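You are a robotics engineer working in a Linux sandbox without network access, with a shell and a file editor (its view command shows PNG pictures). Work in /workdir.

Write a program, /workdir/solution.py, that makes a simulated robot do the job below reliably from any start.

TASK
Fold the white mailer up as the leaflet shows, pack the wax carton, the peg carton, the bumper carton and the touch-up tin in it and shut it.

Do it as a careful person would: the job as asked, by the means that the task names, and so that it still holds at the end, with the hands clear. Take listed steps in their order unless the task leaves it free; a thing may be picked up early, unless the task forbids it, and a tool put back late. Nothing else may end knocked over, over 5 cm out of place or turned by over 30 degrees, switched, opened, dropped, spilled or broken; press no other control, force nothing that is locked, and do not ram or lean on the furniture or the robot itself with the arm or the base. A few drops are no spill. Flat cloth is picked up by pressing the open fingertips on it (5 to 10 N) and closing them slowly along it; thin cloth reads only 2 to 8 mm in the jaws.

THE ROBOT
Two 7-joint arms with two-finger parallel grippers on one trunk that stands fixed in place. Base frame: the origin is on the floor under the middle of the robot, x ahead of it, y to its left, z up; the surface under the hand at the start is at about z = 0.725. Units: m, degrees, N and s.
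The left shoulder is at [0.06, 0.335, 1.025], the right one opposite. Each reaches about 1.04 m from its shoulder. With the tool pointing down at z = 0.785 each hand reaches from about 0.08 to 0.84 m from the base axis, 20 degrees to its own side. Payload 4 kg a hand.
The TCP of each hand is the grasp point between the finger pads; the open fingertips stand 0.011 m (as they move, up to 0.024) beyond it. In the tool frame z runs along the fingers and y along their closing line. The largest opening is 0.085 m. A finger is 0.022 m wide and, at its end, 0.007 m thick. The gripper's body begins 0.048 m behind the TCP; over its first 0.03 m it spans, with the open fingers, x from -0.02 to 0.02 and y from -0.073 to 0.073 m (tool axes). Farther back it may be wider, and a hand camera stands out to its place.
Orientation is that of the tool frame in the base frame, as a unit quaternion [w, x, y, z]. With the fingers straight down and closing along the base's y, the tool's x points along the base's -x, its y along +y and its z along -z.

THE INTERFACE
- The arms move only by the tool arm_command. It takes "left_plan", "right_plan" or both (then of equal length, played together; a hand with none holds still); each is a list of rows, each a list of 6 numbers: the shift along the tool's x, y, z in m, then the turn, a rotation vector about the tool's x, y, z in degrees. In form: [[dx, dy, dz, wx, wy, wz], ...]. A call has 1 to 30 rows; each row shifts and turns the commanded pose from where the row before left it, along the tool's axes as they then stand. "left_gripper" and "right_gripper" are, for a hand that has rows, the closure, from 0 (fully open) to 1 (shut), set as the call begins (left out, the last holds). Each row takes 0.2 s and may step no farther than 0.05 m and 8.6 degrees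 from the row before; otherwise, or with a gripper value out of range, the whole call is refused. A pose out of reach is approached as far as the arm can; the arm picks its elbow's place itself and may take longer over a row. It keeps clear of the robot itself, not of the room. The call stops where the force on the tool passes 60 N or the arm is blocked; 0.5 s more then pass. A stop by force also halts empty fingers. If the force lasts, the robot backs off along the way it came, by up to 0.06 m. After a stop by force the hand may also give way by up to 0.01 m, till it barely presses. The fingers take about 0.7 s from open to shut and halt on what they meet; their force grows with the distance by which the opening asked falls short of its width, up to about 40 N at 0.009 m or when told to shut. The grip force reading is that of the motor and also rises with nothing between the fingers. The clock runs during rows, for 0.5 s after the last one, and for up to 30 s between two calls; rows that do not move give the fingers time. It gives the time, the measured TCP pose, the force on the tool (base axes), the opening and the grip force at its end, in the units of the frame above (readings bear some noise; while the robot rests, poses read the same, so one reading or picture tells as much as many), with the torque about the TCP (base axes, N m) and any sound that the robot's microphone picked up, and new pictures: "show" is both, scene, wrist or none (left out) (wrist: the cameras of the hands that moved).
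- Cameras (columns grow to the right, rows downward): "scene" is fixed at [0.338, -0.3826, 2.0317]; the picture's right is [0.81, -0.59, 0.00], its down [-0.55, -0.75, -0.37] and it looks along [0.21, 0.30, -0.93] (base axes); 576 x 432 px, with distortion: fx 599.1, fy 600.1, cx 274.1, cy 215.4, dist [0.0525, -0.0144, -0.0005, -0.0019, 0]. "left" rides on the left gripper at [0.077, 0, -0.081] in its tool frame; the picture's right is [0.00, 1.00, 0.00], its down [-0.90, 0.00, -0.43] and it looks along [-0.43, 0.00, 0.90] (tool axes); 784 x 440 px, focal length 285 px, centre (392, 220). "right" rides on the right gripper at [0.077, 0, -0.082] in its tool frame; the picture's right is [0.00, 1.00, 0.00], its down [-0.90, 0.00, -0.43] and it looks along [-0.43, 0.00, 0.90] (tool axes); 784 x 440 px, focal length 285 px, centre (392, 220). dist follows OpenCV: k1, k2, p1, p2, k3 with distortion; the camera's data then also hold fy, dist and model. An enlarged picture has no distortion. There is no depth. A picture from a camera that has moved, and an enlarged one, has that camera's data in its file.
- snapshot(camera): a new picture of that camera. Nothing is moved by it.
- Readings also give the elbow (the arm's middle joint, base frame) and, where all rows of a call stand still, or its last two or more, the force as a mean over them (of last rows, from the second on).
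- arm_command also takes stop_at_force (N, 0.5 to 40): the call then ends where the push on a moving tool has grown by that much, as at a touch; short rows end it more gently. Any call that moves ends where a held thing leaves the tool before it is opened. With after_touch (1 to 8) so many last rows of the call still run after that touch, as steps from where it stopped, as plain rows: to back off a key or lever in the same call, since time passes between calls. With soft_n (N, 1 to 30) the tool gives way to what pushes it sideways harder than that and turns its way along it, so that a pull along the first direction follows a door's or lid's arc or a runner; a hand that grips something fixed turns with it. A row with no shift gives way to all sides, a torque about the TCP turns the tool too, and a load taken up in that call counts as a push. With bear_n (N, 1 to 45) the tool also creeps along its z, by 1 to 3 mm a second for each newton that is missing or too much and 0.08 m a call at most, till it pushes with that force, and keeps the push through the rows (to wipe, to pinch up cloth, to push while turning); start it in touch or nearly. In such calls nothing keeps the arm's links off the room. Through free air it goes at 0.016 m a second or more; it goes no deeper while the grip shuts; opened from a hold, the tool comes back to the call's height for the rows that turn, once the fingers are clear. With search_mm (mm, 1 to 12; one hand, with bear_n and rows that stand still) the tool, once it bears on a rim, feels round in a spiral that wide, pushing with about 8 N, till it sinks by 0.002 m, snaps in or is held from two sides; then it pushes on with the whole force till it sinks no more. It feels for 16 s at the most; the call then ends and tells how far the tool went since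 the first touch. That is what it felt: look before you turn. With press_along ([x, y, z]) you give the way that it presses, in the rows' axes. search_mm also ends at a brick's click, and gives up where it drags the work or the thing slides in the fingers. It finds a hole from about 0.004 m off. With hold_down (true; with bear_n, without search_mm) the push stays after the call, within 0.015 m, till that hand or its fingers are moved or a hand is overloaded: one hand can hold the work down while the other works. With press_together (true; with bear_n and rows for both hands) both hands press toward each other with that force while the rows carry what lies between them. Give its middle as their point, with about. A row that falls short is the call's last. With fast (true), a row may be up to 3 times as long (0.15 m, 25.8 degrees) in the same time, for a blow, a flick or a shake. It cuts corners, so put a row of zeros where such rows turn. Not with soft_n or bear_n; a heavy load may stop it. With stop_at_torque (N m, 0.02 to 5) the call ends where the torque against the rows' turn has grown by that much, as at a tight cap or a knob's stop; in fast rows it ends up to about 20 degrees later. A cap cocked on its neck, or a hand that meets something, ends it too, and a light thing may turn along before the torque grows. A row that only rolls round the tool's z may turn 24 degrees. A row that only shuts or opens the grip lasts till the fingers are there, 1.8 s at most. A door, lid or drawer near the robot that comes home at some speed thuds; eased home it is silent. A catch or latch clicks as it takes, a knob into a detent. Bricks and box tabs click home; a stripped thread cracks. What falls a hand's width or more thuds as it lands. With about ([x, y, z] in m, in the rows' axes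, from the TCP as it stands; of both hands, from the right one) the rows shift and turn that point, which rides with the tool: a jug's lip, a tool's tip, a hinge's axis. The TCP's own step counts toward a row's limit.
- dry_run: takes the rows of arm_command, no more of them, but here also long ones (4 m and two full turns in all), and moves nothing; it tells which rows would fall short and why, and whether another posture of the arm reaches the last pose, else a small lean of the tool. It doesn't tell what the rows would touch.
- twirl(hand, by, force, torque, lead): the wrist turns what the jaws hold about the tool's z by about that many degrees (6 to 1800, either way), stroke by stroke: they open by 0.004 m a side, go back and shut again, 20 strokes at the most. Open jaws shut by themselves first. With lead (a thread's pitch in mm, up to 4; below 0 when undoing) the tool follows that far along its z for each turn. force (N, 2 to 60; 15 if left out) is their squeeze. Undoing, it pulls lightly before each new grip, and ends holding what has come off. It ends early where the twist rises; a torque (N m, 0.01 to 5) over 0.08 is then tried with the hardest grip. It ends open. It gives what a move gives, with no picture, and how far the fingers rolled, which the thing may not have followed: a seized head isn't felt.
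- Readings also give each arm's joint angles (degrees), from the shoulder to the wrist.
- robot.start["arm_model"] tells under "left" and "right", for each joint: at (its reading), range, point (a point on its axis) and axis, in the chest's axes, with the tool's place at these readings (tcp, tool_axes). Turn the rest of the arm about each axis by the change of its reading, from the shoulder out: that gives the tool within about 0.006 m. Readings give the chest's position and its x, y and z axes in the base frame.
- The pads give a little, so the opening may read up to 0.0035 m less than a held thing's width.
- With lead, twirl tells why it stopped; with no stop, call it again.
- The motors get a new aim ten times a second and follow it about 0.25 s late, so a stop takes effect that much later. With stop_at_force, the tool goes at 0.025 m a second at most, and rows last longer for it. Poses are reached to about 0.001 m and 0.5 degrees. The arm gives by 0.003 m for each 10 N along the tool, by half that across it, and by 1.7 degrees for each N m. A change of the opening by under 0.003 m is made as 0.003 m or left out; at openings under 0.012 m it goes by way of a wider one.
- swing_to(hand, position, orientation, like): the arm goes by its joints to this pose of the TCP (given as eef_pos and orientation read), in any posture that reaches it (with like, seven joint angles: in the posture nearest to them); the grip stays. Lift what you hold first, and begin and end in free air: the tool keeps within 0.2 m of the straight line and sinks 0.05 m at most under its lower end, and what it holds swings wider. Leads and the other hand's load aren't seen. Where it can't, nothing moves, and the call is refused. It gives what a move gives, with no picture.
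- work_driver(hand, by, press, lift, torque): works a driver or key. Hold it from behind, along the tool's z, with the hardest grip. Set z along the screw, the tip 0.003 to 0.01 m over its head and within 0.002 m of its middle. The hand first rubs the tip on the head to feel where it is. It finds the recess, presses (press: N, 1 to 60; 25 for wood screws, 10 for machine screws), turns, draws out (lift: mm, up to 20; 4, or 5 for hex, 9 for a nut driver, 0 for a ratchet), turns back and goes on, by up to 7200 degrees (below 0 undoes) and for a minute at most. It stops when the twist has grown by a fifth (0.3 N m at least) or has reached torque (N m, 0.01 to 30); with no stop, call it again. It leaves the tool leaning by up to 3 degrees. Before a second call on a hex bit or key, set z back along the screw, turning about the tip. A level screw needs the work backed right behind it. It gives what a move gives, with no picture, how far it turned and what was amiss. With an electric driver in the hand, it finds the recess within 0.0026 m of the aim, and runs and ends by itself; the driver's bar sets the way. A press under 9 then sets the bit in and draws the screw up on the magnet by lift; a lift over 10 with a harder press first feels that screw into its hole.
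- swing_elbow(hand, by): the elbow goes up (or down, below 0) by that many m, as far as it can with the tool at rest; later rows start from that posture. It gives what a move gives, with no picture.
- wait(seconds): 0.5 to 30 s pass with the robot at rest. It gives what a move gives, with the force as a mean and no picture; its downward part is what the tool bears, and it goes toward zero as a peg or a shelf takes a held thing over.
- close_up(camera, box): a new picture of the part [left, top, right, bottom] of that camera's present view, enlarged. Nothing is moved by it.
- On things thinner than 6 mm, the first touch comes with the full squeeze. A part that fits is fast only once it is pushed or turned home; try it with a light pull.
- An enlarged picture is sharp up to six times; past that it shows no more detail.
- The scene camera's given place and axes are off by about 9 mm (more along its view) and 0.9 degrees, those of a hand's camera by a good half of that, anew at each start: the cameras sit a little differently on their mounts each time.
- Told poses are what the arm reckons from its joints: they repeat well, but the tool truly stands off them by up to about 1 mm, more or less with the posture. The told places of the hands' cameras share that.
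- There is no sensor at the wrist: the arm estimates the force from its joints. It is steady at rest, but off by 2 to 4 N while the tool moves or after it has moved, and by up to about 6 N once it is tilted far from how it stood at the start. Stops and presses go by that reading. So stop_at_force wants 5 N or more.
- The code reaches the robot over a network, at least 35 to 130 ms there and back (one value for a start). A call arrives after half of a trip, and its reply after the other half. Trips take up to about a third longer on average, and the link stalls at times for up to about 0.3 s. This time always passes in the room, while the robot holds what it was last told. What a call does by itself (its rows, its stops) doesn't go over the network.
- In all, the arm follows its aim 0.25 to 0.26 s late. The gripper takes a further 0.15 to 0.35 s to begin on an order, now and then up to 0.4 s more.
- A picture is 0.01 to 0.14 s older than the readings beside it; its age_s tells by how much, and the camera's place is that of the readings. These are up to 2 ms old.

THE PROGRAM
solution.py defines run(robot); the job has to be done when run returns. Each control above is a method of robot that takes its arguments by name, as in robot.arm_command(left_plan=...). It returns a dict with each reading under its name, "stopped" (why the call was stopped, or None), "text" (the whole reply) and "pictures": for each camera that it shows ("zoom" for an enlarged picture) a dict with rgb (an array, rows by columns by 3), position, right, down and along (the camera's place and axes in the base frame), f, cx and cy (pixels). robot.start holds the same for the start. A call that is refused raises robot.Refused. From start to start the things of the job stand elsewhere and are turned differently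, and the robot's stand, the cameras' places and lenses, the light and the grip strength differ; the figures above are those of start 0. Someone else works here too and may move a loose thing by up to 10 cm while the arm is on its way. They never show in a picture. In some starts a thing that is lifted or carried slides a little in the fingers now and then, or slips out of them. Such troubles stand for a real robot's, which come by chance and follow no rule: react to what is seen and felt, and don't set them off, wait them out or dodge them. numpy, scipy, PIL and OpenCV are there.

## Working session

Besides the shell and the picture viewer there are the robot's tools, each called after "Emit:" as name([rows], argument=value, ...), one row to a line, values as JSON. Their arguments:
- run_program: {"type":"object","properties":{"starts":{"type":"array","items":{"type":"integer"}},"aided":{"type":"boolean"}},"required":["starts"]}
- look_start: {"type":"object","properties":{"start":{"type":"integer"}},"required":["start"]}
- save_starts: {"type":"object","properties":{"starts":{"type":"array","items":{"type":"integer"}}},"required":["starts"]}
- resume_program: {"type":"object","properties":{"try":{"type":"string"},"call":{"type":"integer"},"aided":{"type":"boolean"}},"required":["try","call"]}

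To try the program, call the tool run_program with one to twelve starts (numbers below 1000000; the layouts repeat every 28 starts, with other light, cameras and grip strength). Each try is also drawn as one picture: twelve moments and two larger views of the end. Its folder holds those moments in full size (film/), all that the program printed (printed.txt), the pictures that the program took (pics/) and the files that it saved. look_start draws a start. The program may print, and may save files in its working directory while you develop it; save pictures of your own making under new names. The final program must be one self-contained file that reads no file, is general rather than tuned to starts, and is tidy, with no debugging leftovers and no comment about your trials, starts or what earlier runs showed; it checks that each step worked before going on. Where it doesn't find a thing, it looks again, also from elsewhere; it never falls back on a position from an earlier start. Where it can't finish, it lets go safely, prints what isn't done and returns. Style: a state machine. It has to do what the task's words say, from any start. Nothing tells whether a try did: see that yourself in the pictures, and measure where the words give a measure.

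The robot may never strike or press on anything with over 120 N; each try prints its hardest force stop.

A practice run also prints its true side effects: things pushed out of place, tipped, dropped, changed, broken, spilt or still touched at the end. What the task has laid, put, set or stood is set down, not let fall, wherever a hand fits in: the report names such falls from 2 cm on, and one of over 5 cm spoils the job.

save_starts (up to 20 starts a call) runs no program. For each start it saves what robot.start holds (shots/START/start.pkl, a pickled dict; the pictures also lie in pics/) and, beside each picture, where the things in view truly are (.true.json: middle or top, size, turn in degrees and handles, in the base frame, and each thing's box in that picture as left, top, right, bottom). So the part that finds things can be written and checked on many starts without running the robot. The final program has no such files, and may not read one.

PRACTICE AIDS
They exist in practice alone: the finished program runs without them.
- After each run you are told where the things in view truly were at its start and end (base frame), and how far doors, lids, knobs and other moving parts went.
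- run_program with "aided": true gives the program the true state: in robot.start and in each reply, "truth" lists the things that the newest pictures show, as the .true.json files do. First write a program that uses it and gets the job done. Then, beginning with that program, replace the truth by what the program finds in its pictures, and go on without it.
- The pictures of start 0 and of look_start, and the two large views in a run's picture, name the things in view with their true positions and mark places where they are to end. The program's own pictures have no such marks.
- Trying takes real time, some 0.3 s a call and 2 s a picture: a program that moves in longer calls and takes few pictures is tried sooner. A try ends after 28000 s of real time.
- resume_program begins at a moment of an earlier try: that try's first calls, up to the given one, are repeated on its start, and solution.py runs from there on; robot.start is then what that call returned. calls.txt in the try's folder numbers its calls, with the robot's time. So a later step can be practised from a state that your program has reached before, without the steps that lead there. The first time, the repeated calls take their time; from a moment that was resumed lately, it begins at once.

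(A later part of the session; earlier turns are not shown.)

```bash
cd /workdir/runs; for d in $(ls | tail -1); do echo $d; cat $d/log.txt | cut -c1-200; done
```

```text
020_start23
bite | 572 -53 0 -88 0   | lag l[0.3, 7.1, -1.5] r[2.7, -4.5, -14.3] F [ -2 -10   6] [-1  1 19]
ho0 | 574 -53 1 -89 0 FW=4.2  | lag l[2.2, 4.3, 0.3] r[2.2, -5.1, -14.0] F [-2 -5  3] [-1  1 19]
ho1 | 574 -53 1 -89 0 FW=4.3  | lag l[1.0, 4.7, -0.1] r[2.1, -5.1, -14.0] F [-1 -6  4] [-1  1 19]
ho2 | 574 -53 0 -89 0 FW=4.2  | lag l[1.1, 4.6, -0.1] r[2.1, -5.1, -14.0] F [ 0 -6  4] [-1  1 19]
ho3 | 574 -53 1 -89 0 FW=6.1  | lag l[1.0, 4.0, -0.1] r[2.1, -5.1, -14.0] F [-1 -6  2] [-1  1 19]
ho4 | 574 -53 1 -89 0 BW=0.5 FW=6.9  | lag l[1.2, 4.3, 0.7] r[2.1, -5.1, -14.1] F [ 1 -5  2] [-1  1 19]
ho5 | 574 -53 2 -89 1 BW=0.9 FW=8.0  | lag l[1.4, 4.9, 0.5] r[2.2, -5.1, -14.2] F [-3 -9  3] [-1  1 19]
55 | 580 -52 4 -90 3 BW=3.4 FW=38.9 ROW=0.8 LOW=0.8  | lag l[2.2, 3.7, 1.0] r[2.5, -5.3, -14.2] F [-3 -5 -1] [-1  1 18]
peak 155 | 579 -52 0 -90 0 FW=144.0 LFE=-19.5 RFE=-19.5  | lag l[-1.3, 3.8, -4.6] r[2.4, -5.5, -13.3] F [ 1 -7 10] [-2  3 16]
rest | 579 -52 0 -90 0 FW=74.9 LFE=-6.0  | lag r[2.4, -5.7, -13.2] F [-1  0  0] [-1  3 16]
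behind ear | 579 -52 0 -90 0 LFE=-6.0 FW=74.9  | lag l[-0.5, -0.6, -1.1] r[2.4, -5.6, -13.3] F [-2  2  2] [-1  2 16]
t: 34.7
left_eef_pos: [0.5274, 0.095, 0.7696]
left_orientation: [-0.001, 1.0, 0.017, -0.001]
left_ft_force: [1.8, 1.7, 1.9]
left_wrist_torque: [-0.27, 0.28, -0.11]
left_grip_width: 0.0
left_finger_force: 22.5
left_joint angles: [31.2, 47.5, 7.7, 89.8, -8.2, 43.4, -22.0]
left_elbow: [0.329, 0.174, 1.3082]
right_eef_pos: [0.6556, -0.0886, 0.7408]
right_orientation: [-0.149, 0.676, 0.704, 0.16]
right_ft_force: [2.2, 1.3, 16.5]
right_wrist_torque: [0.03, -0.25, 0.09]
right_grip_width: 0.0867
right_finger_force: 2.1
right_joint angles: [-9.3, 69.8, -44.5, 69.2, 22.8, 45.8, 68.7]
right_elbow: [0.4467, -0.4, 1.1739]
left joints allow a turn about the tool's z of: [250.0, -190.0]
chest position: [-0.0003, 0.0003, 1.0248]
chest axes: [[1.0, 0.0, 0.0003], [0.0, 1.0, -0.0001], [-0.0003, 0.0001, 1.0]]
ear back | 575 -55 0 -88 0 LFE=-1.1 FW=17.2  | lag r[2.4, -3.6, -12.9] F [0 2 2] [-1  1 18]
ear rest | 575 -55 0 -88 0 LFE=-3.4  | lag r[2.4, -3.6, -12.9] F [-1  1  1] [-1  2 17]
inside | 575 -55 0 -88 0 FW=41.3 LFE=-3.4  | lag r[2.4, -3.6, -12.9] F [1 0 1] [-1  1 18]
back to 50 | 575 -55 0 -88 0 FW=41.3 LFE=-3.4  | lag r[2.4, -3.7, -12.9] F [-1  2  0] [-1  1 18]
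rest | 575 -55 0 -88 0 FW=41.3 LFE=-3.4  | lag r[2.4, -3.7, -12.9] F [0 1 1] [-1  1 18]
back to 25 | 575 -55 0 -88 0 FW=21.9 LFE=-1.5 RFE=-1.5  | lag r[2.4, -3.7, -12.9] F [0 2 1] [-1  1 18]
rest | 575 -55 0 -88 0 FW=41.3 LFE=-3.4  | lag r[2.4, -3.7, -12.9] F [ 0 -2  0] [-1  1 18]
back to 8 | 575 -55 0 -88 0 FW=7.1  | lag l[-0.5, 1.1, -0.5] r[2.4, -3.7, -12.9] F [ 1 -1  3] [-1  1 18]
rest | 575 -55 0 -88 0 FW=32.2 LFE=-2.4  | lag r[2.4, -3.7, -12.9] F [0 0 0] [-1  1 18]
```

```bash
cd /workdir; ls; ls dev; wc -l dev/*.py; cat dev/core.py
```

```text
__pycache__
dev
pics
runs
shots
solution.py
start0
core.py
dbg.py
e1.py
e2.py
e3.py
e4.py
e5.py
f1.py
last.sh
lib0.py
log.txt
lrun.py
lsim.py
mk.sh
mont.py
rect.py
t1.py
t2.py
t3.py
x1.py
x2.py
x3.py
  179 dev/core.py
   23 dev/dbg.py
   25 dev/e1.py
   19 dev/e2.py
   19 dev/e3.py
   21 dev/e4.py
   37 dev/e5.py
  115 dev/f1.py
  152 dev/lib0.py
   24 dev/lrun.py
  169 dev/lsim.py
   14 dev/mont.py
   20 dev/rect.py
   11 dev/t1.py
   20 dev/t2.py
   12 dev/t3.py
    7 dev/x1.py
   36 dev/x2.py
   20 dev/x3.py
  923 total
"""Fold the white mailer, pack the four things in it and shut it.  Lengths are in mm, angles in degrees."""
import math
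import numpy as np
import cv2

HANDS = ('left', 'right')
HAND_OF = {-1: 'left', 1: 'right'}
TABLE = 725.0
OPEN = 85.2


# ---------------------------------------------------------------- poses

def sin(a):
    return math.sin(math.radians(a))


def cos(a):
    return math.cos(math.radians(a))


def unit(v):
    v = np.asarray(v, float)
    return v / np.linalg.norm(v)


def spin(vector):
    """Rotation matrix of a rotation vector."""
    return cv2.Rodrigues(np.radians(np.asarray(vector, float)))[0]


def spin_of(R):
    """Rotation vector of a rotation matrix."""
    return np.degrees(Rotation.from_matrix(R).as_rotvec())


def pose(p=(0, 0, 0), R=np.eye(3)):
    T = np.eye(4)
    T[:3, :3], T[:3, 3] = R, p
    return T


def apply(T, points):
    return np.asarray(points, float) @ T[:3, :3].T + T[:3, 3]


def shifted(T, by):
    return pose(by) @ T


def backed(T, by):
    """The tool pose T drawn back along its fingers."""
    return T @ pose((0, 0, -by))


def axes(z, x):
    """Tool axes with the fingers along z and the camera's side as near to x as can be."""
    z = unit(z)
    x = unit(np.asarray(x, float) - z * (z @ np.asarray(x, float)))
    return np.column_stack([x, np.cross(z, x), z])


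def heading(azimuth):
    return np.array([cos(azimuth), sin(azimuth), 0.0])


def leaning(tilt, toward, camera):
    """Axes of a hand that stands upright with its camera toward one azimuth and then leans toward another."""
    return spin(tilt * heading(toward + 90)) @ axes((0, 0, -1), heading(camera))


def placed(R, point, part):
    """Tool pose with axes R that has `part` (tool frame) at `point`."""
    return pose(np.asarray(point, float) - R @ np.asarray(part, float), R)


def mirrored(T, side):
    """A tool pose made for the mailer's right side (1), for either side."""
    return T if side > 0 else np.diag([-1., 1, 1, 1]) @ T @ np.diag([1., -1, 1, 1])


def row(A, B):
    return np.r_[A[:3, :3].T @ (B[:3, 3] - A[:3, 3]), spin_of(A[:3, :3].T @ B[:3, :3])]


def blend(A, B, share):
    r = row(A, B) * share
    return A @ pose(r[:3], spin(r[3:]))


def tip_reach(width):
    """How far the fingertips stand beyond the TCP at an opening."""
    return math.sqrt(57.5 ** 2 - (width / 2 - 5.6) ** 2) - 33.5


# ---------------------------------------------------------------- the arms

from scipy.spatial.transform import Rotation
UPRIGHT = axes((0, 0, -1), (-1, 0, 0))


class Trouble(Exception):
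    """A step did not go as it should."""


class Arms:
    """Both arms, moved through lists of tool poses in the base frame."""

    def __init__(self, robot):
        self.robot = robot
        self.reading = robot.start
        self.aim = {hand: self.pose(hand) for hand in HANDS}

    def pose(self, hand):
        w, x, y, z = self.reading[hand + '_orientation']
        return pose(np.array(self.reading[hand + '_eef_pos']) * 1000, Rotation.from_quat([x, y, z, w]).as_matrix())

    def width(self, hand):
        return self.reading[hand + '_grip_width'] * 1000

    def force(self, hand):
        return np.array(self.reading[hand + '_ft_force'])

    def follow(self, paths, step=40, turn=8, widths=None, rest=0, **options):
        """Take each hand of `paths` through its poses; both hands keep in step."""
        ways = {hand: [self.aim[hand]] for hand in paths}
        for i in range(max(map(len, paths.values()))):
            legs = {hand: (ways[hand][-1], path[min(i, len(path) - 1)]) for hand, path in paths.items()}
            sizes = [np.linalg.norm(row(*leg).reshape(2, 3), axis=1) / (step, turn) for leg in legs.values()]
            count = max(1, math.ceil(np.max(sizes) - 1e-6))
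            for hand, leg in legs.items():
                ways[hand] += [blend(*leg, (j + 1) / count) for j in range(count)]
        for way in ways.values():
            way += [way[-1]] * rest
        grips = {hand + '_gripper': float(np.clip(1 - width / OPEN, 0, 1)) for hand, width in (widths or {}).items()}
        for first in range(0, len(way) - 1, 30):
            parts = {hand: way[first:first + 31] for hand, way in ways.items()}
            plans = {hand + '_plan': [(row(A, B) * [.001, .001, .001, 1, 1, 1]).tolist() for A, B in zip(part, part[1:])]
                     for hand, part in parts.items()}
            self.reading = self.robot.arm_command(**plans, **grips, **options)
            grips = {}
            if self.reading['stopped']:
                self.aim.update({hand: self.pose(hand) for hand in paths})
                return self.reading['stopped']
            self.aim.update({hand: part[-1] for hand, part in parts.items()})
            if len(self.reading['text'].split('\n')[0]) > 60: log('TEXT', self.reading['text'].split('\n')[0])
        return None

    def move(self, hand, *path, width=None, **options):
        return self.follow({hand: path}, widths=None if width is None else {hand: width}, **options)

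    def travel(self, goals, **options):
        """Go through free air, turning each hand the way round that its wrist allows."""
        ends = {hand: (self.tilt_and_yaw(hand, self.aim[hand]), self.tilt_and_yaw(hand, T)) for hand, T in goals.items()}
        count = max(math.ceil(max(np.linalg.norm(goals[hand][:3, 3] - self.aim[hand][:3, 3]) / 45,
                                  (abs(b[3] - a[3]) + np.linalg.norm(b[:3] - a[:3])) / 8.4, 1))
                    for hand, (a, b) in ends.items())
        paths = {hand: [] for hand in goals}
        for hand, (a, b) in ends.items():
            start, goal = self.aim[hand][:3, 3], goals[hand][:3, 3]
            for share in np.arange(1, count + 1) / count:
                turn = a + (b - a) * share
                paths[hand].append(pose(start + (goal - start) * share, spin(turn[:3]) @ spin((0, 0, turn[3])) @ UPRIGHT))
        self.follow(paths, step=49, turn=8.5, **options)
        for hand in goals:
            miss = np.linalg.norm(row(self.aim[hand], self.pose(hand)).reshape(2, 3), axis=1)
            if miss[0] > 6 or miss[1] > 2.5:
                self.aim[hand] = self.pose(hand)
                raise Trouble(f'the {hand} hand did not reach its place')

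    @staticmethod
    def tilt_and_yaw(hand, T):
        z = T[:3, 2]
        across = np.cross((0, 0, -1), z)
        size = np.linalg.norm(across)
        tilt = across / max(size, 1e-9) * math.degrees(math.atan2(size, -z[2]))
        level = spin(-tilt) @ T[:3, :3] @ UPRIGHT.T
        least = -35 if hand == 'left' else -325
        return np.r_[tilt, (math.degrees(math.atan2(level[1, 0], level[0, 0])) - least) % 360 + least]
```

```bash
cd /workdir/dev; cat dbg.py f1.py x2.py
```

```text
LOG=open('log.txt','w')
np.set_printoptions(precision=1, suppress=True, linewidth=160)
def log(*a): print(*a,file=LOG,flush=True)
def short(n): return ''.join(w[0] for w in n.replace('white mailer ','').split()).upper()
def dproject(pic,P):
    d=np.asarray(P,float)/1000-pic['position']; return np.array([pic['cx']+pic['f']*(d@pic['right'])/(d@pic['along']),pic['cy']+pic['f']*(d@pic['down'])/(d@pic['along'])])
def thing(r,n): return next((t for t in r.get('truth',[]) if t['name']==n),None)
def true_frame(r):
    m=thing(r,'white mailer'); return pose((m['centre'][0]*1000,m['centre'][1]*1000,TABLE),spin((0,0,m['yaw'])))
SCENE={}
def peek(arms,M,tag='',c=(0,40,40),w=230,cam='scene'):
    if cam=='scene':
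        if not SCENE: SCENE.update(arms.robot.snapshot(camera='scene')['pictures']['scene'])
        sc=SCENE; P=apply(M,c); u=dproject(sc,P); k=w/1000*sc['f']/((P/1000-sc['position'])@sc['along'])
        r=arms.robot.close_up(camera='scene',box=[int(v) for v in (max(0,u[0]-k*1.33),max(0,u[1]-k),min(576,u[0]+k*1.33),min(432,u[1]+k))])
    else: r=arms.robot.snapshot(camera=cam)
    m=thing(r,'white mailer'); lag={h[0]:(M[:3,:3].T@(arms.aim[h]-arms.pose(h))[:3,3]).round(1).tolist() for h in HANDS}
    log(tag,'|',m and '%d %d %d %d %d'%(*(np.array(m['centre'])*1000-[0,0,726]).round(),m['yaw'],m['tilt']),' '.join(f"{short(t['name'])}={t['now']:.1f}" for t in r.get('truth',[]) if 'now' in t and abs(t['now'])>.4),
        arms.reading['stopped'] or '','| lag',*[f'{h}{v}' for h,v in lag.items() if max(map(abs,v))>1],'F',*[(M[:3,:3].T@arms.force(h)).round().astype(int) for h in HANDS])
    return r
OPT={}
def keep(n): pass

def pressing(R, width, point, normal, finger=0):
    """Pose with axes R whose fingertips (or the one on side `finger` of the tool's y) rest on a face at `point`."""
    n = R.T @ normal
    middle, half = (finger * (width / 2 + 3.4), 3.4) if finger else (0, width / 2 + 6.8)
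    return placed(R, point + normal * (11 * abs(n[0]) + half * abs(n[1])), (0, middle, tip_reach(width)))

LIFT_WIDTH = 32
def edge_frame(point, inward):
    return pose((*point, 0), spin((0, 0, inward)))
def corners_at(a, b, tilt=0):
    """Leading corners of the two fingertips at (inward, up) a and b of an edge's frame."""
    half = LIFT_WIDTH / 2 + 3.4
    du, dz = b[0] - a[0], b[1] - a[1]
    y = unit((du, -math.sqrt(4 * half ** 2 - du ** 2 - dz ** 2), dz))
    z = np.array([sin(tilt), 0, -cos(tilt)])
    z = unit(z - y * (y @ z))
    return placed(np.column_stack([np.cross(y, z), y, z]), ((a[0] + b[0]) / 2, 0, (a[1] + b[1]) / 2), (11, 0, tip_reach(LIFT_WIDTH)))
def ramp(u, z, tilt, depth=8):
    """The fingers' faces, leaning outward, carry an edge at (u, z)."""
    p = (u + depth * sin(tilt), z - depth * cos(tilt))
    return corners_at(p, p, tilt)
def rocked(u, tilt):
    return corners_at(*[(u, .5 + 22 * sin(tilt))] * 2, tilt)
def take_edge(arms, hand, E, bite, rep=None):
    b = bite
    arms.move(hand, E @ corners_at((-7, 4), (-11, 5)), rest=1)
    arms.move(hand, E @ corners_at((-7, -1.5), (-11, 1)), rest=1)
    arms.move(hand, E @ corners_at((b, -1.5), (b - 4, 1)), step=4, turn=6, rest=1)
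    path = [E @ T for T in (corners_at((b, 5.5), (b - 4, .5)), corners_at((b, 5.5), (b, 0)), corners_at((b - 3, 5.5), (b, 0)),
              corners_at((b - 2, 2.5), (b, 2.5), 7), rocked(b + 1, 14), rocked(b + 3, 22))]
    if rep:
        rep('bite')
        for i, T in enumerate(path): arms.move(hand, T, step=3, turn=4); rep(f'ho{i}')
    else: arms.move(hand, *path, step=3, turn=4)
SHOULDER = {'left': (60, 335), 'right': (60, -335)}
def hold(arms, hand, T, depth=22):
    arms.move(hand, shifted(T, (0, 0, 3)), rest=1)
    back = unit(SHOULDER[hand] - T[:2, 3]) * (0 if OPT else .4)
    arms.move(hand, T, shifted(T, np.r_[back, -1] * depth), step=6, rest=1)
def holder(point, tilt, toward, camera, width):
    return pressing(leaning(tilt, toward, camera), width, np.array([*point, 3.]), np.array([0, 0, 1.]))

def roll_pose(alpha, phi, r, tilt, width):
    d = lambda a: np.array([cos(a), 0, sin(a)])
    point = np.array([108.3, 0, 1.5]) + 68 * d(alpha) + 6.7 * d(alpha + phi / 2) + r * d(alpha + phi) + 1.5 * d(alpha + phi - 90)
    R = leaning(tilt, 0, -90)
    inner = -1 if R[0, 1] > 0 else 1
    return pressing(R, width, point, d(alpha + phi - 90), inner)
def outer_gap(T, width):
    s = 1 if T[0, 1] > 0 else -1
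    a = apply(T, (0, s * width / 2, tip_reach(width))); z = T[:3, 2]
    top = a + z * (69.5 - a[2]) / z[2]
    return min(a[0], top[0]) - 109.8, a[2]
def roll_fit(phi, r, width, gap=0):
    best = min(np.arange(-25, 70, .25), key=lambda t: abs(outer_gap(roll_pose(90, phi, r, t, width), width)[0] - gap) + (50 if outer_gap(roll_pose(90, phi, r, t, width), width)[1] > 64 else 0))
    return best

ROLL = [(30, 38, 70, 55), (45, 38, 60, 55), (60, 40, 49, 55), (75, 42, 39, 55), (90, 45, 28, 55), (100, 46, 21, 55),
        (110, 45, 15, 49), (120, 44, 10, 44), (130, 43, 6, 39), (140, 42, 4, 34), (150, 40, 2, 28), (160, 39, 1, 22), (170, 38, 0, 16), (180, 36, 0, 9.7)]
def wall_point(t, r):
    """On the outer face of a panel hinged at the origin of (inward, up), raised by t."""
    return np.array([-r * cos(t) - 1.5 * sin(t), 0, 1.5 + r * sin(t) - 1.5 * cos(t)]), np.array([-sin(t), 0, -cos(t)])
def ramp_arc(length, t, tilt, bite):
    p, _ = wall_point(t, length - bite)
    return ramp(p[0] + length, p[2] + 1, tilt)
def face_arc(length, t, r, tilt, width=LIFT_WIDTH):
    p, n = wall_point(t, r)
    return pressing(leaning(tilt, 180, 0), width, p + (length, 0, 0), n)
def raise_front(arms, M, top, rep):
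    E = M @ edge_frame((-45, -135), 90); L = 68.4
    take_edge(arms, 'left', E, 8, rep)
    arms.move('left', *[E @ ramp_arc(L, t, f, d) for t, f, d in ((20, 28, 6), (25, 32, 6), (30, 35, 5), (40, 35, 5), (55, 35, 4))], step=4, turn=4); rep('55')
    arc = lambda t: E @ face_arc(L, t, 52, np.interp(t, [60, 120], [35, 0]))
    arms.move('left', *map(arc, range(60, top + 1, 5)), rest=2); rep(f'peak {top}')
    arms.move('left', *map(arc, range(top, 59, -10)), E @ face_arc(L, 45, 60, 30)); rep('rest')
def inner_point(alpha, phi, r):
    d = lambda a: np.array([cos(a), 0, sin(a)])
    n = d(alpha + phi - 90)
    return np.array([108.3, 0, 1.5]) + 68 * d(alpha) + 6.7 * d(alpha + phi / 2) + r * d(alpha + phi) + 1.5 * n, n
def raise_side(arms, M, side, rep):
    hand = HAND_OF[side]; L = 142.3
    E = M @ edge_frame((side * 250.6, 0), 90 + 90 * side)
    arms.travel({hand: E @ corners_at((-10, 120), (-10, 120))}, widths={hand: LIFT_WIDTH})
    take_edge(arms, hand, E, 5); rep('edge')
    def on_ramp(alpha, phi, tilt, depth):
        p, _ = inner_point(alpha, phi, 67.6)
        return E @ ramp(250.6 - p[0] + 2, p[2], tilt, depth)
    def on_face(alpha, phi, tilt, r=56):
        p, n = inner_point(alpha, phi, r)
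        return E @ pressing(leaning(tilt, 180, 0), LIFT_WIDTH, p * (-1, 1, 1) + (250.6, 0, 0), n * (-1, 1, 1))
    arms.move(hand, *[on_ramp(*k) for k in ((8, 8, 24, 9), (13, 12, 36, 11), (20, 16, 42, 16), (28, 22, 42, 20))], step=6, turn=4); rep('ramp')
    arms.move(hand, *[on_face(*k) for k in ((38, 35, 45), (45, 50, 45), (48, 65, 45), (48, 80, 40), (46, 95, 35), (42, 110, 30), (38, 125, 25))], step=8, rest=1); rep('hook')
    arms.move(hand, *[on_face(*k) for k in ((35, 105, 30), (28, 85, 40), (18, 60, 45), (8, 40, 45))], step=15); rep('rest')
    E = M @ edge_frame((side * 179, 0), 90 + 90 * side); L = 70.7
    arms.move(hand, E @ corners_at((-45, 40), (-45, 40), 25), E @ corners_at((-15, 6.5), (-15, 6.5), 12), E @ corners_at((5, 6.5), (5, 6.5), 12), step=15); rep('corner')
    arms.move(hand, *[E @ ramp_arc(L, t, f, d) for t, f, d in ((20, 20, 3), (25, 28, 3), (30, 35, 3), (40, 35, 3), (55, 35, 3))], step=4, turn=4); rep('55')
    arms.move(hand, *[E @ face_arc(L, t, 56, 35) for t in range(60, 101, 5)], rest=1); rep('95')
    arms.move(hand, *[E @ face_arc(L, t, 56, 45) for t in (80, 65, 50, 38)], step=15); rep('rest')
def roll_side(arms, M, side, rep):
    hand = HAND_OF[side]; P = lambda *a: M @ mirrored(roll_pose(*a), side)
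    def around(alpha, k):
        turn = pose((108.3, 0, 1.5), spin((0, 90 - alpha, 0))) @ pose((-108.3, 0, -1.5))
        return M @ mirrored(turn @ roll_pose(90, *k), side)
    first = around(50, ROLL[4])
    arms.travel({hand: backed(first, 70)}, widths={hand: 55})
    arms.move(hand, first, step=10); rep('first')
    arms.move(hand, *[around(a, ROLL[4]) for a in (60, 70, 80, 90)], step=10); rep('phi90')
    arms.move(hand, *[P(90, *k) for k in ROLL[5:6]], step=6, turn=5); rep('phi100')
    for k in ROLL[6:]:
        arms.move(hand, P(90, *k), width=k[3], rest=1)
        if k[0] in (130, 150, 170, 180): rep(f'phi{k[0]} w{arms.width(hand):.1f}')
    arms.move(hand, arms.aim[hand], width=0, rest=3); rep(f'shut w{arms.width(hand):.1f} ' + str(arms.reading.get('sound', '')))
    arms.move(hand, arms.aim[hand], width=30, rest=3); rep('open')
    arms.move(hand, shifted(arms.aim[hand], (0, 0, 100))); rep('out')
def run(robot):
    arms = Arms(robot); M = true_frame(robot.start)
    if OPT.get('side'):
        rep = lambda t: peek(arms, M, t, c=(110, 0, 40), w=130)
        H = M @ holder((-40, 0), 0, 180, -90, 35)
        arms.travel({'left': shifted(H, (0, 0, 150)), 'right': M @ pose((300, 0, 200), leaning(0, 0, 180))}, widths={'left': 35})
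        hold(arms, 'left', H)
        hand = 'right'; L = 142.3; E = M @ edge_frame((250.6, 0), 180)
        arms.travel({hand: E @ corners_at((-10, 120), (-10, 120))}, widths={hand: LIFT_WIDTH})
        take_edge(arms, hand, E, 5); rep('edge')
        for k in ((10, 20, 6), (14, 28, 5), (20, 35, 5), (30, 40, 5), (40, 45, 5), (50, 50, 6)):
            arms.move(hand, E @ ramp_arc(L, *k), step=6, turn=4, rest=1); rep(f'ramp {k[0]}')
        for t in (60, 70, 85, 100, 115, 100, 85, 70):
            arms.move(hand, E @ face_arc(L, t, 105, 50 if t < 90 else 35), step=8, rest=1); rep(f'r105 {t}')
        arms.move(hand, E @ face_arc(L, 40, 110, 55), E @ face_arc(L, 35, 170, 50)); rep('rest')
        R = leaning(0, 0, 180); up = lambda x, z: M @ placed(R, (x, 0, z), (0, 0, 23.5))
        arms.move(hand, up(260, 180), up(100, 180), up(100, 60), width=0)
        for low in (30, 5):
            path = [up(108.3 + 55 * cos(t) - 12.5 * sin(t), 3 + 55 * sin(t)) for t in list(range(70, low, -10)) + [low]]
            arms.move(hand, *path, rest=1); rep(f'back to {low}')
            arms.move(hand, *path[::-1], up(100, 60)); rep('rest')
        return
    rep = lambda t: peek(arms, M, t, c=(0, -40, 40), w=150)
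    H = M @ holder((30, 85), 25, 0, 180, 60)
    arms.travel({'right': shifted(H, (0, 0, 150)), 'left': M @ edge_frame((-45, -135), 90) @ corners_at((-10, 120), (-10, 120))}, widths={'left': LIFT_WIDTH})
    hold(arms, 'right', H)
    raise_front(arms, M, 155, rep)
    R = leaning(0, 0, 90); up = lambda x, y, z: M @ placed(R, (x, y, z), (0, 0, 23.5))
    arms.move('left', up(-45, -130, 100), up(-150, -40, 100), up(-150, -40, 20), width=0); rep('behind ear'); log(arms.reading['text'])
    arms.move('left', up(-150, -80, 20), up(-140, -125, 20), step=8, rest=1); rep('ear back')
    arms.move('left', up(-150, -80, 20), up(-150, -40, 20), step=15); rep('ear rest')
    arms.move('left', up(-150, -40, 100), up(-30, -40, 100), up(-30, -40, 55)); rep('inside')
    for low in (50, 25, 8):
        path = [up(-30, -66.6 - 55 * cos(t) + 12.5 * sin(t), 3 + 55 * sin(t)) for t in list(range(90, low, -10)) + [low]]
        arms.move('left', *path, rest=1); rep(f'back to {low}')
        arms.move('left', *path[::-1], up(-30, -40, 55)); rep('rest')
```

```bash
cd /workdir/dev; cat lsim.py lrun.py
```

```text
"""Local stand-in: hinged card + two floating 2F-85 hands, same API as the robot (no pictures)."""
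import mujoco, numpy as np, math, pickle, cv2, collections
from scipy.spatial.transform import Rotation as Rot
TABLE=.725
def rect(x0,x1,y0,y1): return [(x0,y0),(x1,y0),(x1,y1),(x0,y1)]
P={'front wall':('base',(0,-66.6),(-1,0,0),rect(-106.5,106.5,-135,-66.6),213),
   'back wall':('base',(0,66.4),(1,0,0),rect(-106.5,106.5,66.4,134.3),213),
   'lid':('back wall',(0,134.3),(1,0,0),rect(-98.3,98.3,134.3,264),197),
   'tuck flap':('lid',(0,264),(1,0,0),[(-93,264),(93,264),(93,304.5),(86.5,320),(71,326.5),(-71,326.5),(-86.5,320),(-93,304.5)],186)}
for n,s in (('left',-1),('right',1)):
    m=lambda L:[(s*x,y) for x,y in L]
    P[n+' front ear']=('front wall',(s*105,0),(0,-s,0),m([(105,-70),(168.5,-70),(168.5,-117),(143,-131),(105,-133)]),63)
    P[n+' back ear']=('back wall',(s*105,0),(0,-s,0),m([(105,70),(168.5,70),(168.5,117),(143,131),(105,133)]),63)
    P[n+' lid wing']=('lid',(s*97,0),(0,-s,0),m([(97,137),(120,142),(135,155),(156.6,193),(156.6,239),(97,258)]),121)
    P[n+' outer wall']=('base',(s*108.3,0),(0,-s,0),m(rect(108.3,176.3,-68.3,68.3)),136)
    P[n+' wall top']=(n+' outer wall',(s*176.3,0),(0,-s,0),m(rect(176.3,183,-64.3,64.3)),130)
    P[n+' inner wall']=(n+' wall top',(s*183,0),(0,-s,0),m([(183,-64.3),(249.3,-61),(249.3,61),(183,64.3)]),130)
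def mesh(name,poly,z0=0,z1=3):
    return f'<mesh name="{name}" vertex="'+' '.join(f'{x/1e3} {y/1e3} {z/1e3}' for x,y in poly for z in (z0,z1))+'"/>'
def area(p): p=np.array(p,float); return abs(np.cross(p,np.roll(p,-1,0)).sum())/2e6
def link(w):
    dy=(w-.0852)/2*1e3; y=37+dy; return dy,math.sqrt(57.5**2-y*y)-44
def xml(o):
    A=mesh('base',rect(-108.3,108.3,-66.5,66.5))+''.join(mesh(n,v[3]) for n,v in P.items())
    def body(n):
        par,h,ax,poly,L=P[n]; k=o['k']*L/213
        return f'<body name="{n}"><joint name="{n}" pos="{h[0]/1e3} {h[1]/1e3} .0015" axis="{ax[0]} {ax[1]} {ax[2]}" stiffness="{k}" damping="{k*.006}" armature="2e-5" frictionloss="{k*.002}" range="{o["rmin"]} 180"/><geom name="{n}" class="card" mesh="{n}" mass="{area(poly)*.45}"/>'+''.join(body(c) for c in P if P[c][0]==n)+'</body>'
    H=Q=U=''
    for h in ('left','right'):
        H+=f'<body name="{h}" gravcomp="1"><inertial pos="0 0 0" mass="1.5" diaginertia=".01 .01 .01"/>'
        for a,k in zip(np.eye(3),(o['kl'],o['kl'],1300)): H+=f'<joint type="slide" axis="{a[0]} {a[1]} {a[2]}" stiffness="{k}" damping="{k*.05}"/>'
        H+='<joint type="ball" stiffness="34" damping="1.5"/>'
        H+=f'<geom name="{h}:wrist" class="hand" type="cylinder" size=".044 .10" pos="0 0 -.24"/><geom name="{h}:base" class="hand" type="cylinder" size=".0375 .02" pos="0 0 -.12"/><geom name="{h}:palm" class="hand" size=".024 .040 .019" pos="0 0 -.083"/>'
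        H+=f'<geom name="{h}:box" class="hand" size=".012 .017 .03" pos="-.045 0 -.112"/><geom name="{h}:cam" class="hand" size=".033 .016 .016" pos=".068 0 -.1"/><geom name="{h}:vision" class="hand" size=".03 .045 .025" pos=".06 0 -.165"/>'
        for f,q in (('+','1 0 0 0'),('-','0 0 0 1')):
            lim='solimplimit=".95 .99 .001" solreflimit=".005 1" axis="1 0 0"'; J='<inertial pos="0 0 0" mass=".02" diaginertia="4e-6 4e-6 4e-6"/>'
            H+=f'''<body pos="0 0 -.1388" quat="{q}"><body pos="0 .0306 .0549" gravcomp="1">{J}<joint name="{h}{f}d" range="0 46" armature=".005" damping=".1" {lim}/><geom name="{h}:driver{f}" class="hand" size=".012 .007" fromto="0 0 0 0 .036 -.004"/>
<body name="{h}{f}c" pos="0 .0315 -.00376" gravcomp="1">{J}<joint range="-90 0" armature=".001" {lim}/><geom name="{h}:coupler{f}" class="hand" size=".012 .006" fromto="0 0 -.005 0 .0061 .052"/></body></body>
<body pos="0 .0132 .0609" gravcomp="1">{J}<joint range="-17 46" armature=".001" stiffness=".05" springref="150" damping=".00125" axis="1 0 0"/><geom name="{h}:spring{f}" class="hand" size=".0195 .005" fromto="0 0 0 0 .039 .046"/>
<body name="{h}{f}f" pos="0 .055 .0375" gravcomp="1">{J}<joint range="-50 50" armature=".001" pos="0 -.018 .0065" {lim}/><geom name="{h}:knuckle{f}" class="hand" size=".013 .014 .0075" pos="0 -.0082 .0024"/>
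<geom name="{h}:pad{f}" class="hand" contype="{10 if f=='+' else 2}" conaffinity="{5 if f=='+' else 13}" friction="{o["mup"]}" priority="1" size=".011 .0034 .01875" pos="0 -.0222 .03227"/><geom name="{h}:back{f}" class="hand" size=".007 .0033 .017" pos="0 -.0156 .028"/></body></body></body>'''
            Q+=f'<connect anchor="0 0 0" body1="{h}{f}f" body2="{h}{f}c" solimp=".95 .99 .001" solref=".005 1"/>'
        Q+=f'<joint joint1="{h}+d" joint2="{h}-d" solimp=".95 .99 .001" solref=".005 1"/>'
        U+=f'<position joint="{h}+d" kp="50" kv="3" forcerange="-4.5 4.5"/>'
        H+='</body>'
    I=''
    for n,(g,m) in o.get('items',{}).items(): I+=f'<body name="{n}"><freejoint name="{n}"/><geom name="{n}" class="card" {g} mass="{m}"/></body>'
    return f'''<mujoco><option timestep=".002" integrator="implicitfast" cone="elliptic" impratio="10"></option>
<default><geom solref=".004 1" solimp=".95 .99 .001"/><default class="card"><geom type="mesh" friction="{min(o['muc'],o['mut'])}" contype="1" conaffinity="7"/></default><default class="hand"><geom type="box" friction=".5" contype="2" conaffinity="5"/></default></default>
<asset>{A}</asset><worldbody><geom name="table" type="plane" size="2 2 .1" pos="0 0 {TABLE}" friction="{o['mut']}" contype="4" conaffinity="3"/>
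<body name="base"><freejoint name="base"/><geom name="base" class="card" mesh="base" mass=".013"/>{''.join(body(c) for c in P if P[c][0]=='base')}</body>{H}{I}</worldbody><equality>{Q}</equality><actuator>{U}</actuator></mujoco>'''
def wq(R): q=np.zeros(4); mujoco.mju_mat2Quat(q,np.ascontiguousarray(R).ravel()); return q
class Sim:
    class Refused(Exception): pass
    def __init__(s,centre=(.53,0),yaw=-90,seed=0,**o):
        s.o=o=dict(dict(k=1.0,kl=1450,mup=.55,muc=.4,mut=.38,rmin=-100,set=.563),**o)
        s.m=m=mujoco.MjModel.from_xml_string(xml(o)); s.d=d=mujoco.MjData(m)
        st=pickle.load(open('/workdir/shots/23/start.pkl','rb'))
        a=m.joint('base').qposadr[0]; d.qpos[a:a+7]=[*centre,TABLE,*wq(Rot.from_euler('z',yaw,degrees=True).as_matrix())]
        s.adr=np.array([m.joint(n).qposadr[0] for n in P]); s.rest=np.zeros(len(P)); s.jid=[m.joint(n).id for n in P]; s.k0=m.jnt_stiffness[s.jid].copy(); s.latch={}
        s.seen={}; s.n=0; s.H={}; s.cmd={}; s.w={}; s.wt={}; s.bear={}; s.hits=collections.OrderedDict(); s.frames=[]; s.trace=[]; s.dt=.2
        for h in ('left','right'):
            j=m.body(h).jntadr[0]; s.H[h]=m.jnt_qposadr[j]
            T=np.eye(4); T[:3,3]=st[h+'_eef_pos']; q=st[h+'_orientation']; T[:3,:3]=Rot.from_quat([*q[1:],q[0]]).as_matrix(); s.cmd[h]=T
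            s.w[h]=s.wt[h]=.0852; s.aim(h,T); d.qpos[s.H[h]:s.H[h]+7]=m.qpos_spring[s.H[h]:s.H[h]+7]; s.fingers(h)
        s.names=[m.geom(i).name for i in range(m.ngeom)]
        mujoco.mj_forward(m,d); s.start=dict(st,**s.read()); s.start['pictures']=st['pictures']; s.on_row=None
    def aim(s,h,T): a=s.H[h]; s.m.qpos_spring[a:a+3]=T[:3,3]; s.m.qpos_spring[a+3:a+7]=wq(T[:3,:3])
    def width(s,h): return np.linalg.norm(s.d.geom(h+':pad+').xpos-s.d.geom(h+':pad-').xpos)-.0068
    def fingers(s,h): s.d.ctrl[int(h=='right')]=math.atan2(37,44)-math.asin((s.w[h]*500-5.6)/57.5) if s.w[h]>.001 else .9
    def force(s,h):
        a=s.H[h]; return (s.d.qpos[a:a+3]-s.m.qpos_spring[a:a+3])*[s.o['kl'],s.o['kl'],1300]
    def tick(s):
        m,d=s.m,s.d
        for h in s.H:
            s.w[h]+=max(-.0012,min(.0012,s.wt[h]-s.w[h])); s.fingers(h)
        q=d.qpos[s.adr]; s.rest=pk=np.maximum(s.rest,np.degrees(q)); pk=np.maximum(pk,1)
        r=np.maximum(.2*pk,s.o['set']*(pk-10))*(s.rest>1); M=13*np.tanh(.8*pk/13)*(1-.0025*np.maximum(0,pk-30))
        m.qpos_spring[s.adr]=np.radians(r); m.jnt_stiffness[s.jid]=s.k0*M/(pk-np.maximum(.2*pk,s.o['set']*(pk-10)))
        for n,g,i in (('left',-1,9),('right',1,15)):
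            if q[i]<1.2: continue
            B=d.body(n+' inner wall'); p=B.xpos+B.xmat.reshape(3,3)@[g*.2493,0,.0015]; Z=d.body('base'); p=Z.xmat.reshape(3,3).T@(p-Z.xpos)
            if n not in s.latch and abs(g*p[0]-.1016)<.002 and p[2]<.006:
                s.latch[n]=1; s.hits['CLICK '+n]=0
            if n in s.latch:
                for k in (' outer wall',' wall top',' inner wall'): J=m.joint(n+k); m.qpos_spring[J.qposadr[0]]=math.pi/2; J.stiffness[0]=2
        mujoco.mj_step(m,d,5)
        f=np.zeros(6)
        s.n+=1
        if s.n%5: return
        for i,(g1,g2) in enumerate(d.contact.geom.tolist()):
            a,b=s.names[g1],s.names[g2]
            if ':' not in a: a,b=b,a
            if b=='table' and ':' not in a or a=='table': continue
            mujoco.mj_contactForce(m,d,i,f); k=a.rstrip('+-')+'>'+b
            if f[0]>.15: s.hits[k]=max(s.hits.get(k,0),f[0])
    def meas(s,h):
        B=s.d.body(h); T=np.eye(4); T[:3,3]=B.xpos; T[:3,:3]=B.xmat.reshape(3,3); return T
    def read(s,stopped=None):
        r={'stopped':stopped,'text':'','t':s.d.time,'pictures':{}}
        for h in s.H:
            T=s.meas(h); r[h+'_eef_pos']=list(T[:3,3]); r[h+'_orientation']=list(wq(T[:3,:3])); r[h+'_ft_force']=list(s.force(h).round(1)); r[h+'_grip_width']=s.width(h); r[h+'_joint angles']=[0]*7
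        B=s.d.body('base'); R=B.xmat.reshape(3,3)
        r['truth']=[{'name':'white mailer','centre':list((B.xpos+R@[0,0,.0015]).round(4)),'yaw':round(math.degrees(math.atan2(R[1,0],R[0,0])),1),'tilt':round(math.degrees(math.acos(min(1,R[2,2]))))}]+[{'name':'white mailer '+n,'now':round(math.degrees(a),1)} for n,a in zip(P,s.d.qpos[s.adr])]
        return r
    def arm_command(s,left_plan=None,right_plan=None,left_gripper=None,right_gripper=None,show=None,bear_n=None,hold_down=False,press_along=None,stop_at_force=None):
        plans={h:p for h,p in (('left',left_plan),('right',right_plan)) if p}
        for h,g in (('left',left_gripper),('right',right_gripper)):
            if g is not None: s.wt[h]=.0852*(1-g)
        for h in plans:
            s.bear.pop(h,None)
            if bear_n: s.bear[h]=(s.cmd[h][:3,:3]@np.array(press_along or [0,0,1.]),bear_n,s.cmd[h].copy())
        def creep(h):
            u,n,_=s.bear[h]; s.cmd[h][:3,3]+=u*max(-2e-4,min(2e-4,(n+s.force(h)@u)*2e-5))
        N=len(next(iter(plans.values()))); f0={h:s.force(h) for h in plans}
        for i in range(N):
            n=int(s.dt*100)
            for h,p in plans.items():
                assert np.linalg.norm(p[i][:3])<=.05001 and np.linalg.norm(p[i][3:])<=8.601
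            R0={h:s.cmd[h][:3,:3].copy() for h in plans}
            dR={h:Rot.from_rotvec(np.radians(p[i][3:])/n).as_matrix() for h,p in plans.items()}
            for k in range(n):
                for h,p in plans.items():
                    s.cmd[h][:3,3]+=R0[h]@np.array(p[i][:3])/n; s.cmd[h][:3,:3]=s.cmd[h][:3,:3]@dR[h]
                for h in s.H:
                    if h in s.bear: creep(h)
                    s.aim(h,s.cmd[h])
                s.tick()
            s.trace.append({h:(s.cmd[h].copy(),s.w[h]) for h in s.H})
            if s.on_row: s.on_row(s)
            for h in plans:
                if np.linalg.norm(s.force(h))>60: s.hits['FORCE '+h]=60
        for k in range(200 if bear_n else 30):
            for h in s.bear: creep(h); s.aim(h,s.cmd[h])
            s.tick()
        if not hold_down:
            for h in plans: s.bear.pop(h,None)
        return s.read()
    def wait(s,seconds):
        for k in range(int(min(seconds,1)*100)): s.tick()
        return s.read()
    def snapshot(s,camera=None): return s.read()
    def close_up(s,**k): return s.read()
    def draw(s,az=-60,el=25,c=(0,30,70),size=(420,340),span=520,label=''):
        m,d=s.m,s.d; B=d.body('base'); R=B.xmat.reshape(3,3); R=Rot.from_euler('z',math.atan2(R[1,0],R[0,0])).as_matrix()
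        a,e=math.radians(az),math.radians(el); v=-R@np.array([math.cos(e)*math.cos(a),math.cos(e)*math.sin(a),math.sin(e)]); r=np.cross(v,[0,0,1]); r/=np.linalg.norm(r); u=np.cross(v,r)
        C=np.r_[B.xpos[:2],TABLE]+R@np.array(c)/1e3; k=size[0]/span*1e3; img=np.full((size[1],size[0],3),(120,160,190),np.uint8); zb=np.full(img.shape[:2],1e9); yy,xx=np.mgrid[:size[1],:size[0]]
        from scipy.spatial import ConvexHull
        for i in range(1,m.ngeom):
            z=m.geom_size[i]; t=m.geom_type[i]
            if t==7: j=m.geom_dataid[i]; V=m.mesh_vert[m.mesh_vertadr[j]:m.mesh_vertadr[j]+m.mesh_vertnum[j]]
            elif t==5: V=np.array([(z[0]*math.cos(q),z[0]*math.sin(q),g*z[1]) for q in np.arange(12)*math.pi/6 for g in (-1,1)])
            else: V=np.array([(x,y,w) for x in (-1,1) for y in (-1,1) for w in (-1,1)])*z
            W=(V@d.geom_xmat[i].reshape(3,3).T+d.geom_xpos[i]-C)@np.array([r,u,v]).T*k+[size[0]/2,size[1]/2,0]; Hh=ConvexHull(W); n=s.names[i]
            col=np.array((60,60,230) if 'pad' in n else (130,110,90) if n.startswith('left:') else (90,130,90) if ':' in n else (200,240,255) if 'ear' in n or 'wing' in n else (250,250,250))
            for f,q in zip(Hh.simplices,Hh.equations):
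                if q[2]>-1e-3: continue
                M=np.zeros(zb.shape,np.uint8); cv2.fillConvexPoly(M,(W[f,:2]*16).astype(np.int32),1,shift=4); M=M>0
                Z=np.full(zb.shape,1e9); Z[M]=np.clip(-(q[0]*xx[M]+q[1]*yy[M]+q[3])/q[2],W[f,2].min(),W[f,2].max()); M&=Z<zb; zb[M]=Z[M]; img[M]=col*(.45+.55*abs(q[:3]@[.35,.5,.79]))
        cv2.putText(img,label,(3,14),0,.45,(0,0,0),1); s.frames.append(img); return img
    def sheet(s,cols=4,f='/tmp/a.png'):
        F=s.frames+[s.frames[0]*0]*(-len(s.frames)%cols); cv2.imwrite(f,np.vstack([np.hstack(F[i:i+cols]) for i in range(0,len(F),cols)]))
    def save(s): 
        import copy; return copy.deepcopy((s.d.qpos.copy(),s.m.qpos_spring.copy(),s.rest,s.latch,s.cmd,s.w,s.wt,s.bear))
    def load(s,st):
        import copy; q,sp,s.rest,s.latch,s.cmd,s.w,s.wt,s.bear=copy.deepcopy(st); s.d.qpos[:]=q; s.m.qpos_spring[:]=sp; s.d.qvel[:]=0
        s.seen={}
        for h in s.H: s.fingers(h)
        mujoco.mj_forward(s.m,s.d); s.start.update({k:v for k,v in s.read().items() if k!='pictures'})
import sys,time,pickle,numpy as np,warnings
warnings.filterwarnings('ignore')
import lsim
def setup(files,**o):
    g={}; exec(compile(''.join(open(f).read() for f in files),'sol','exec'),g); S=lsim.Sim(**o); short=g['short']
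    if o.get('load'): S.load(pickle.load(open(f"/tmp/{o['load']}.pk",'rb')))
    def peek(arms,M,tag='',**k):
        r=S.read(); m=r['truth'][0]
        if o.get('quiet') and not tag.startswith('!'): return r
        H=[]
        for k,v in S.hits.items():
            a,_,b=k.partition('>'); a=a.replace('left:','l:').replace('right:','r:') if ':' in a else short(a); b=b if ':' in b or b in('table','base','lid') else short(b)
            if not(a.endswith(':pad') and b in('base','table')): H.append(f'{a}>{b}={v:.0f}' if not k.startswith('CLICK') else k)
        print(tag,'|',*(np.array(m['centre'])*1e3-[0,0,726.5]).round().astype(int),m['yaw'],m['tilt'] or '',' '.join(f"{short(t['name'])}={t['now']:.0f}" for t in r['truth'][1:] if abs(t['now'])>2.5),'|',*H); S.hits.clear()
        if o.get('draw'): S.draw(label=tag[:30],**o['draw'])
        return r
    g['peek']=peek; g['log']=print; g['SIM']=S; g['keep']=lambda n: pickle.dump(S.save(),open(f'/tmp/{n}.pk','wb')); g['OPT']=o
    return g,S
if __name__=='__main__':
    o=eval('dict('+sys.argv[1]+')'); g,S=setup(sys.argv[2:],**o); t=time.time()
    try: g['run'](S)
    finally:
        print('sim',round(S.d.time),'real',round(time.time()-t)); pickle.dump(S.trace,open('/tmp/trace.pk','wb'))
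        if S.frames: S.sheet(o.get('cols',4))
```

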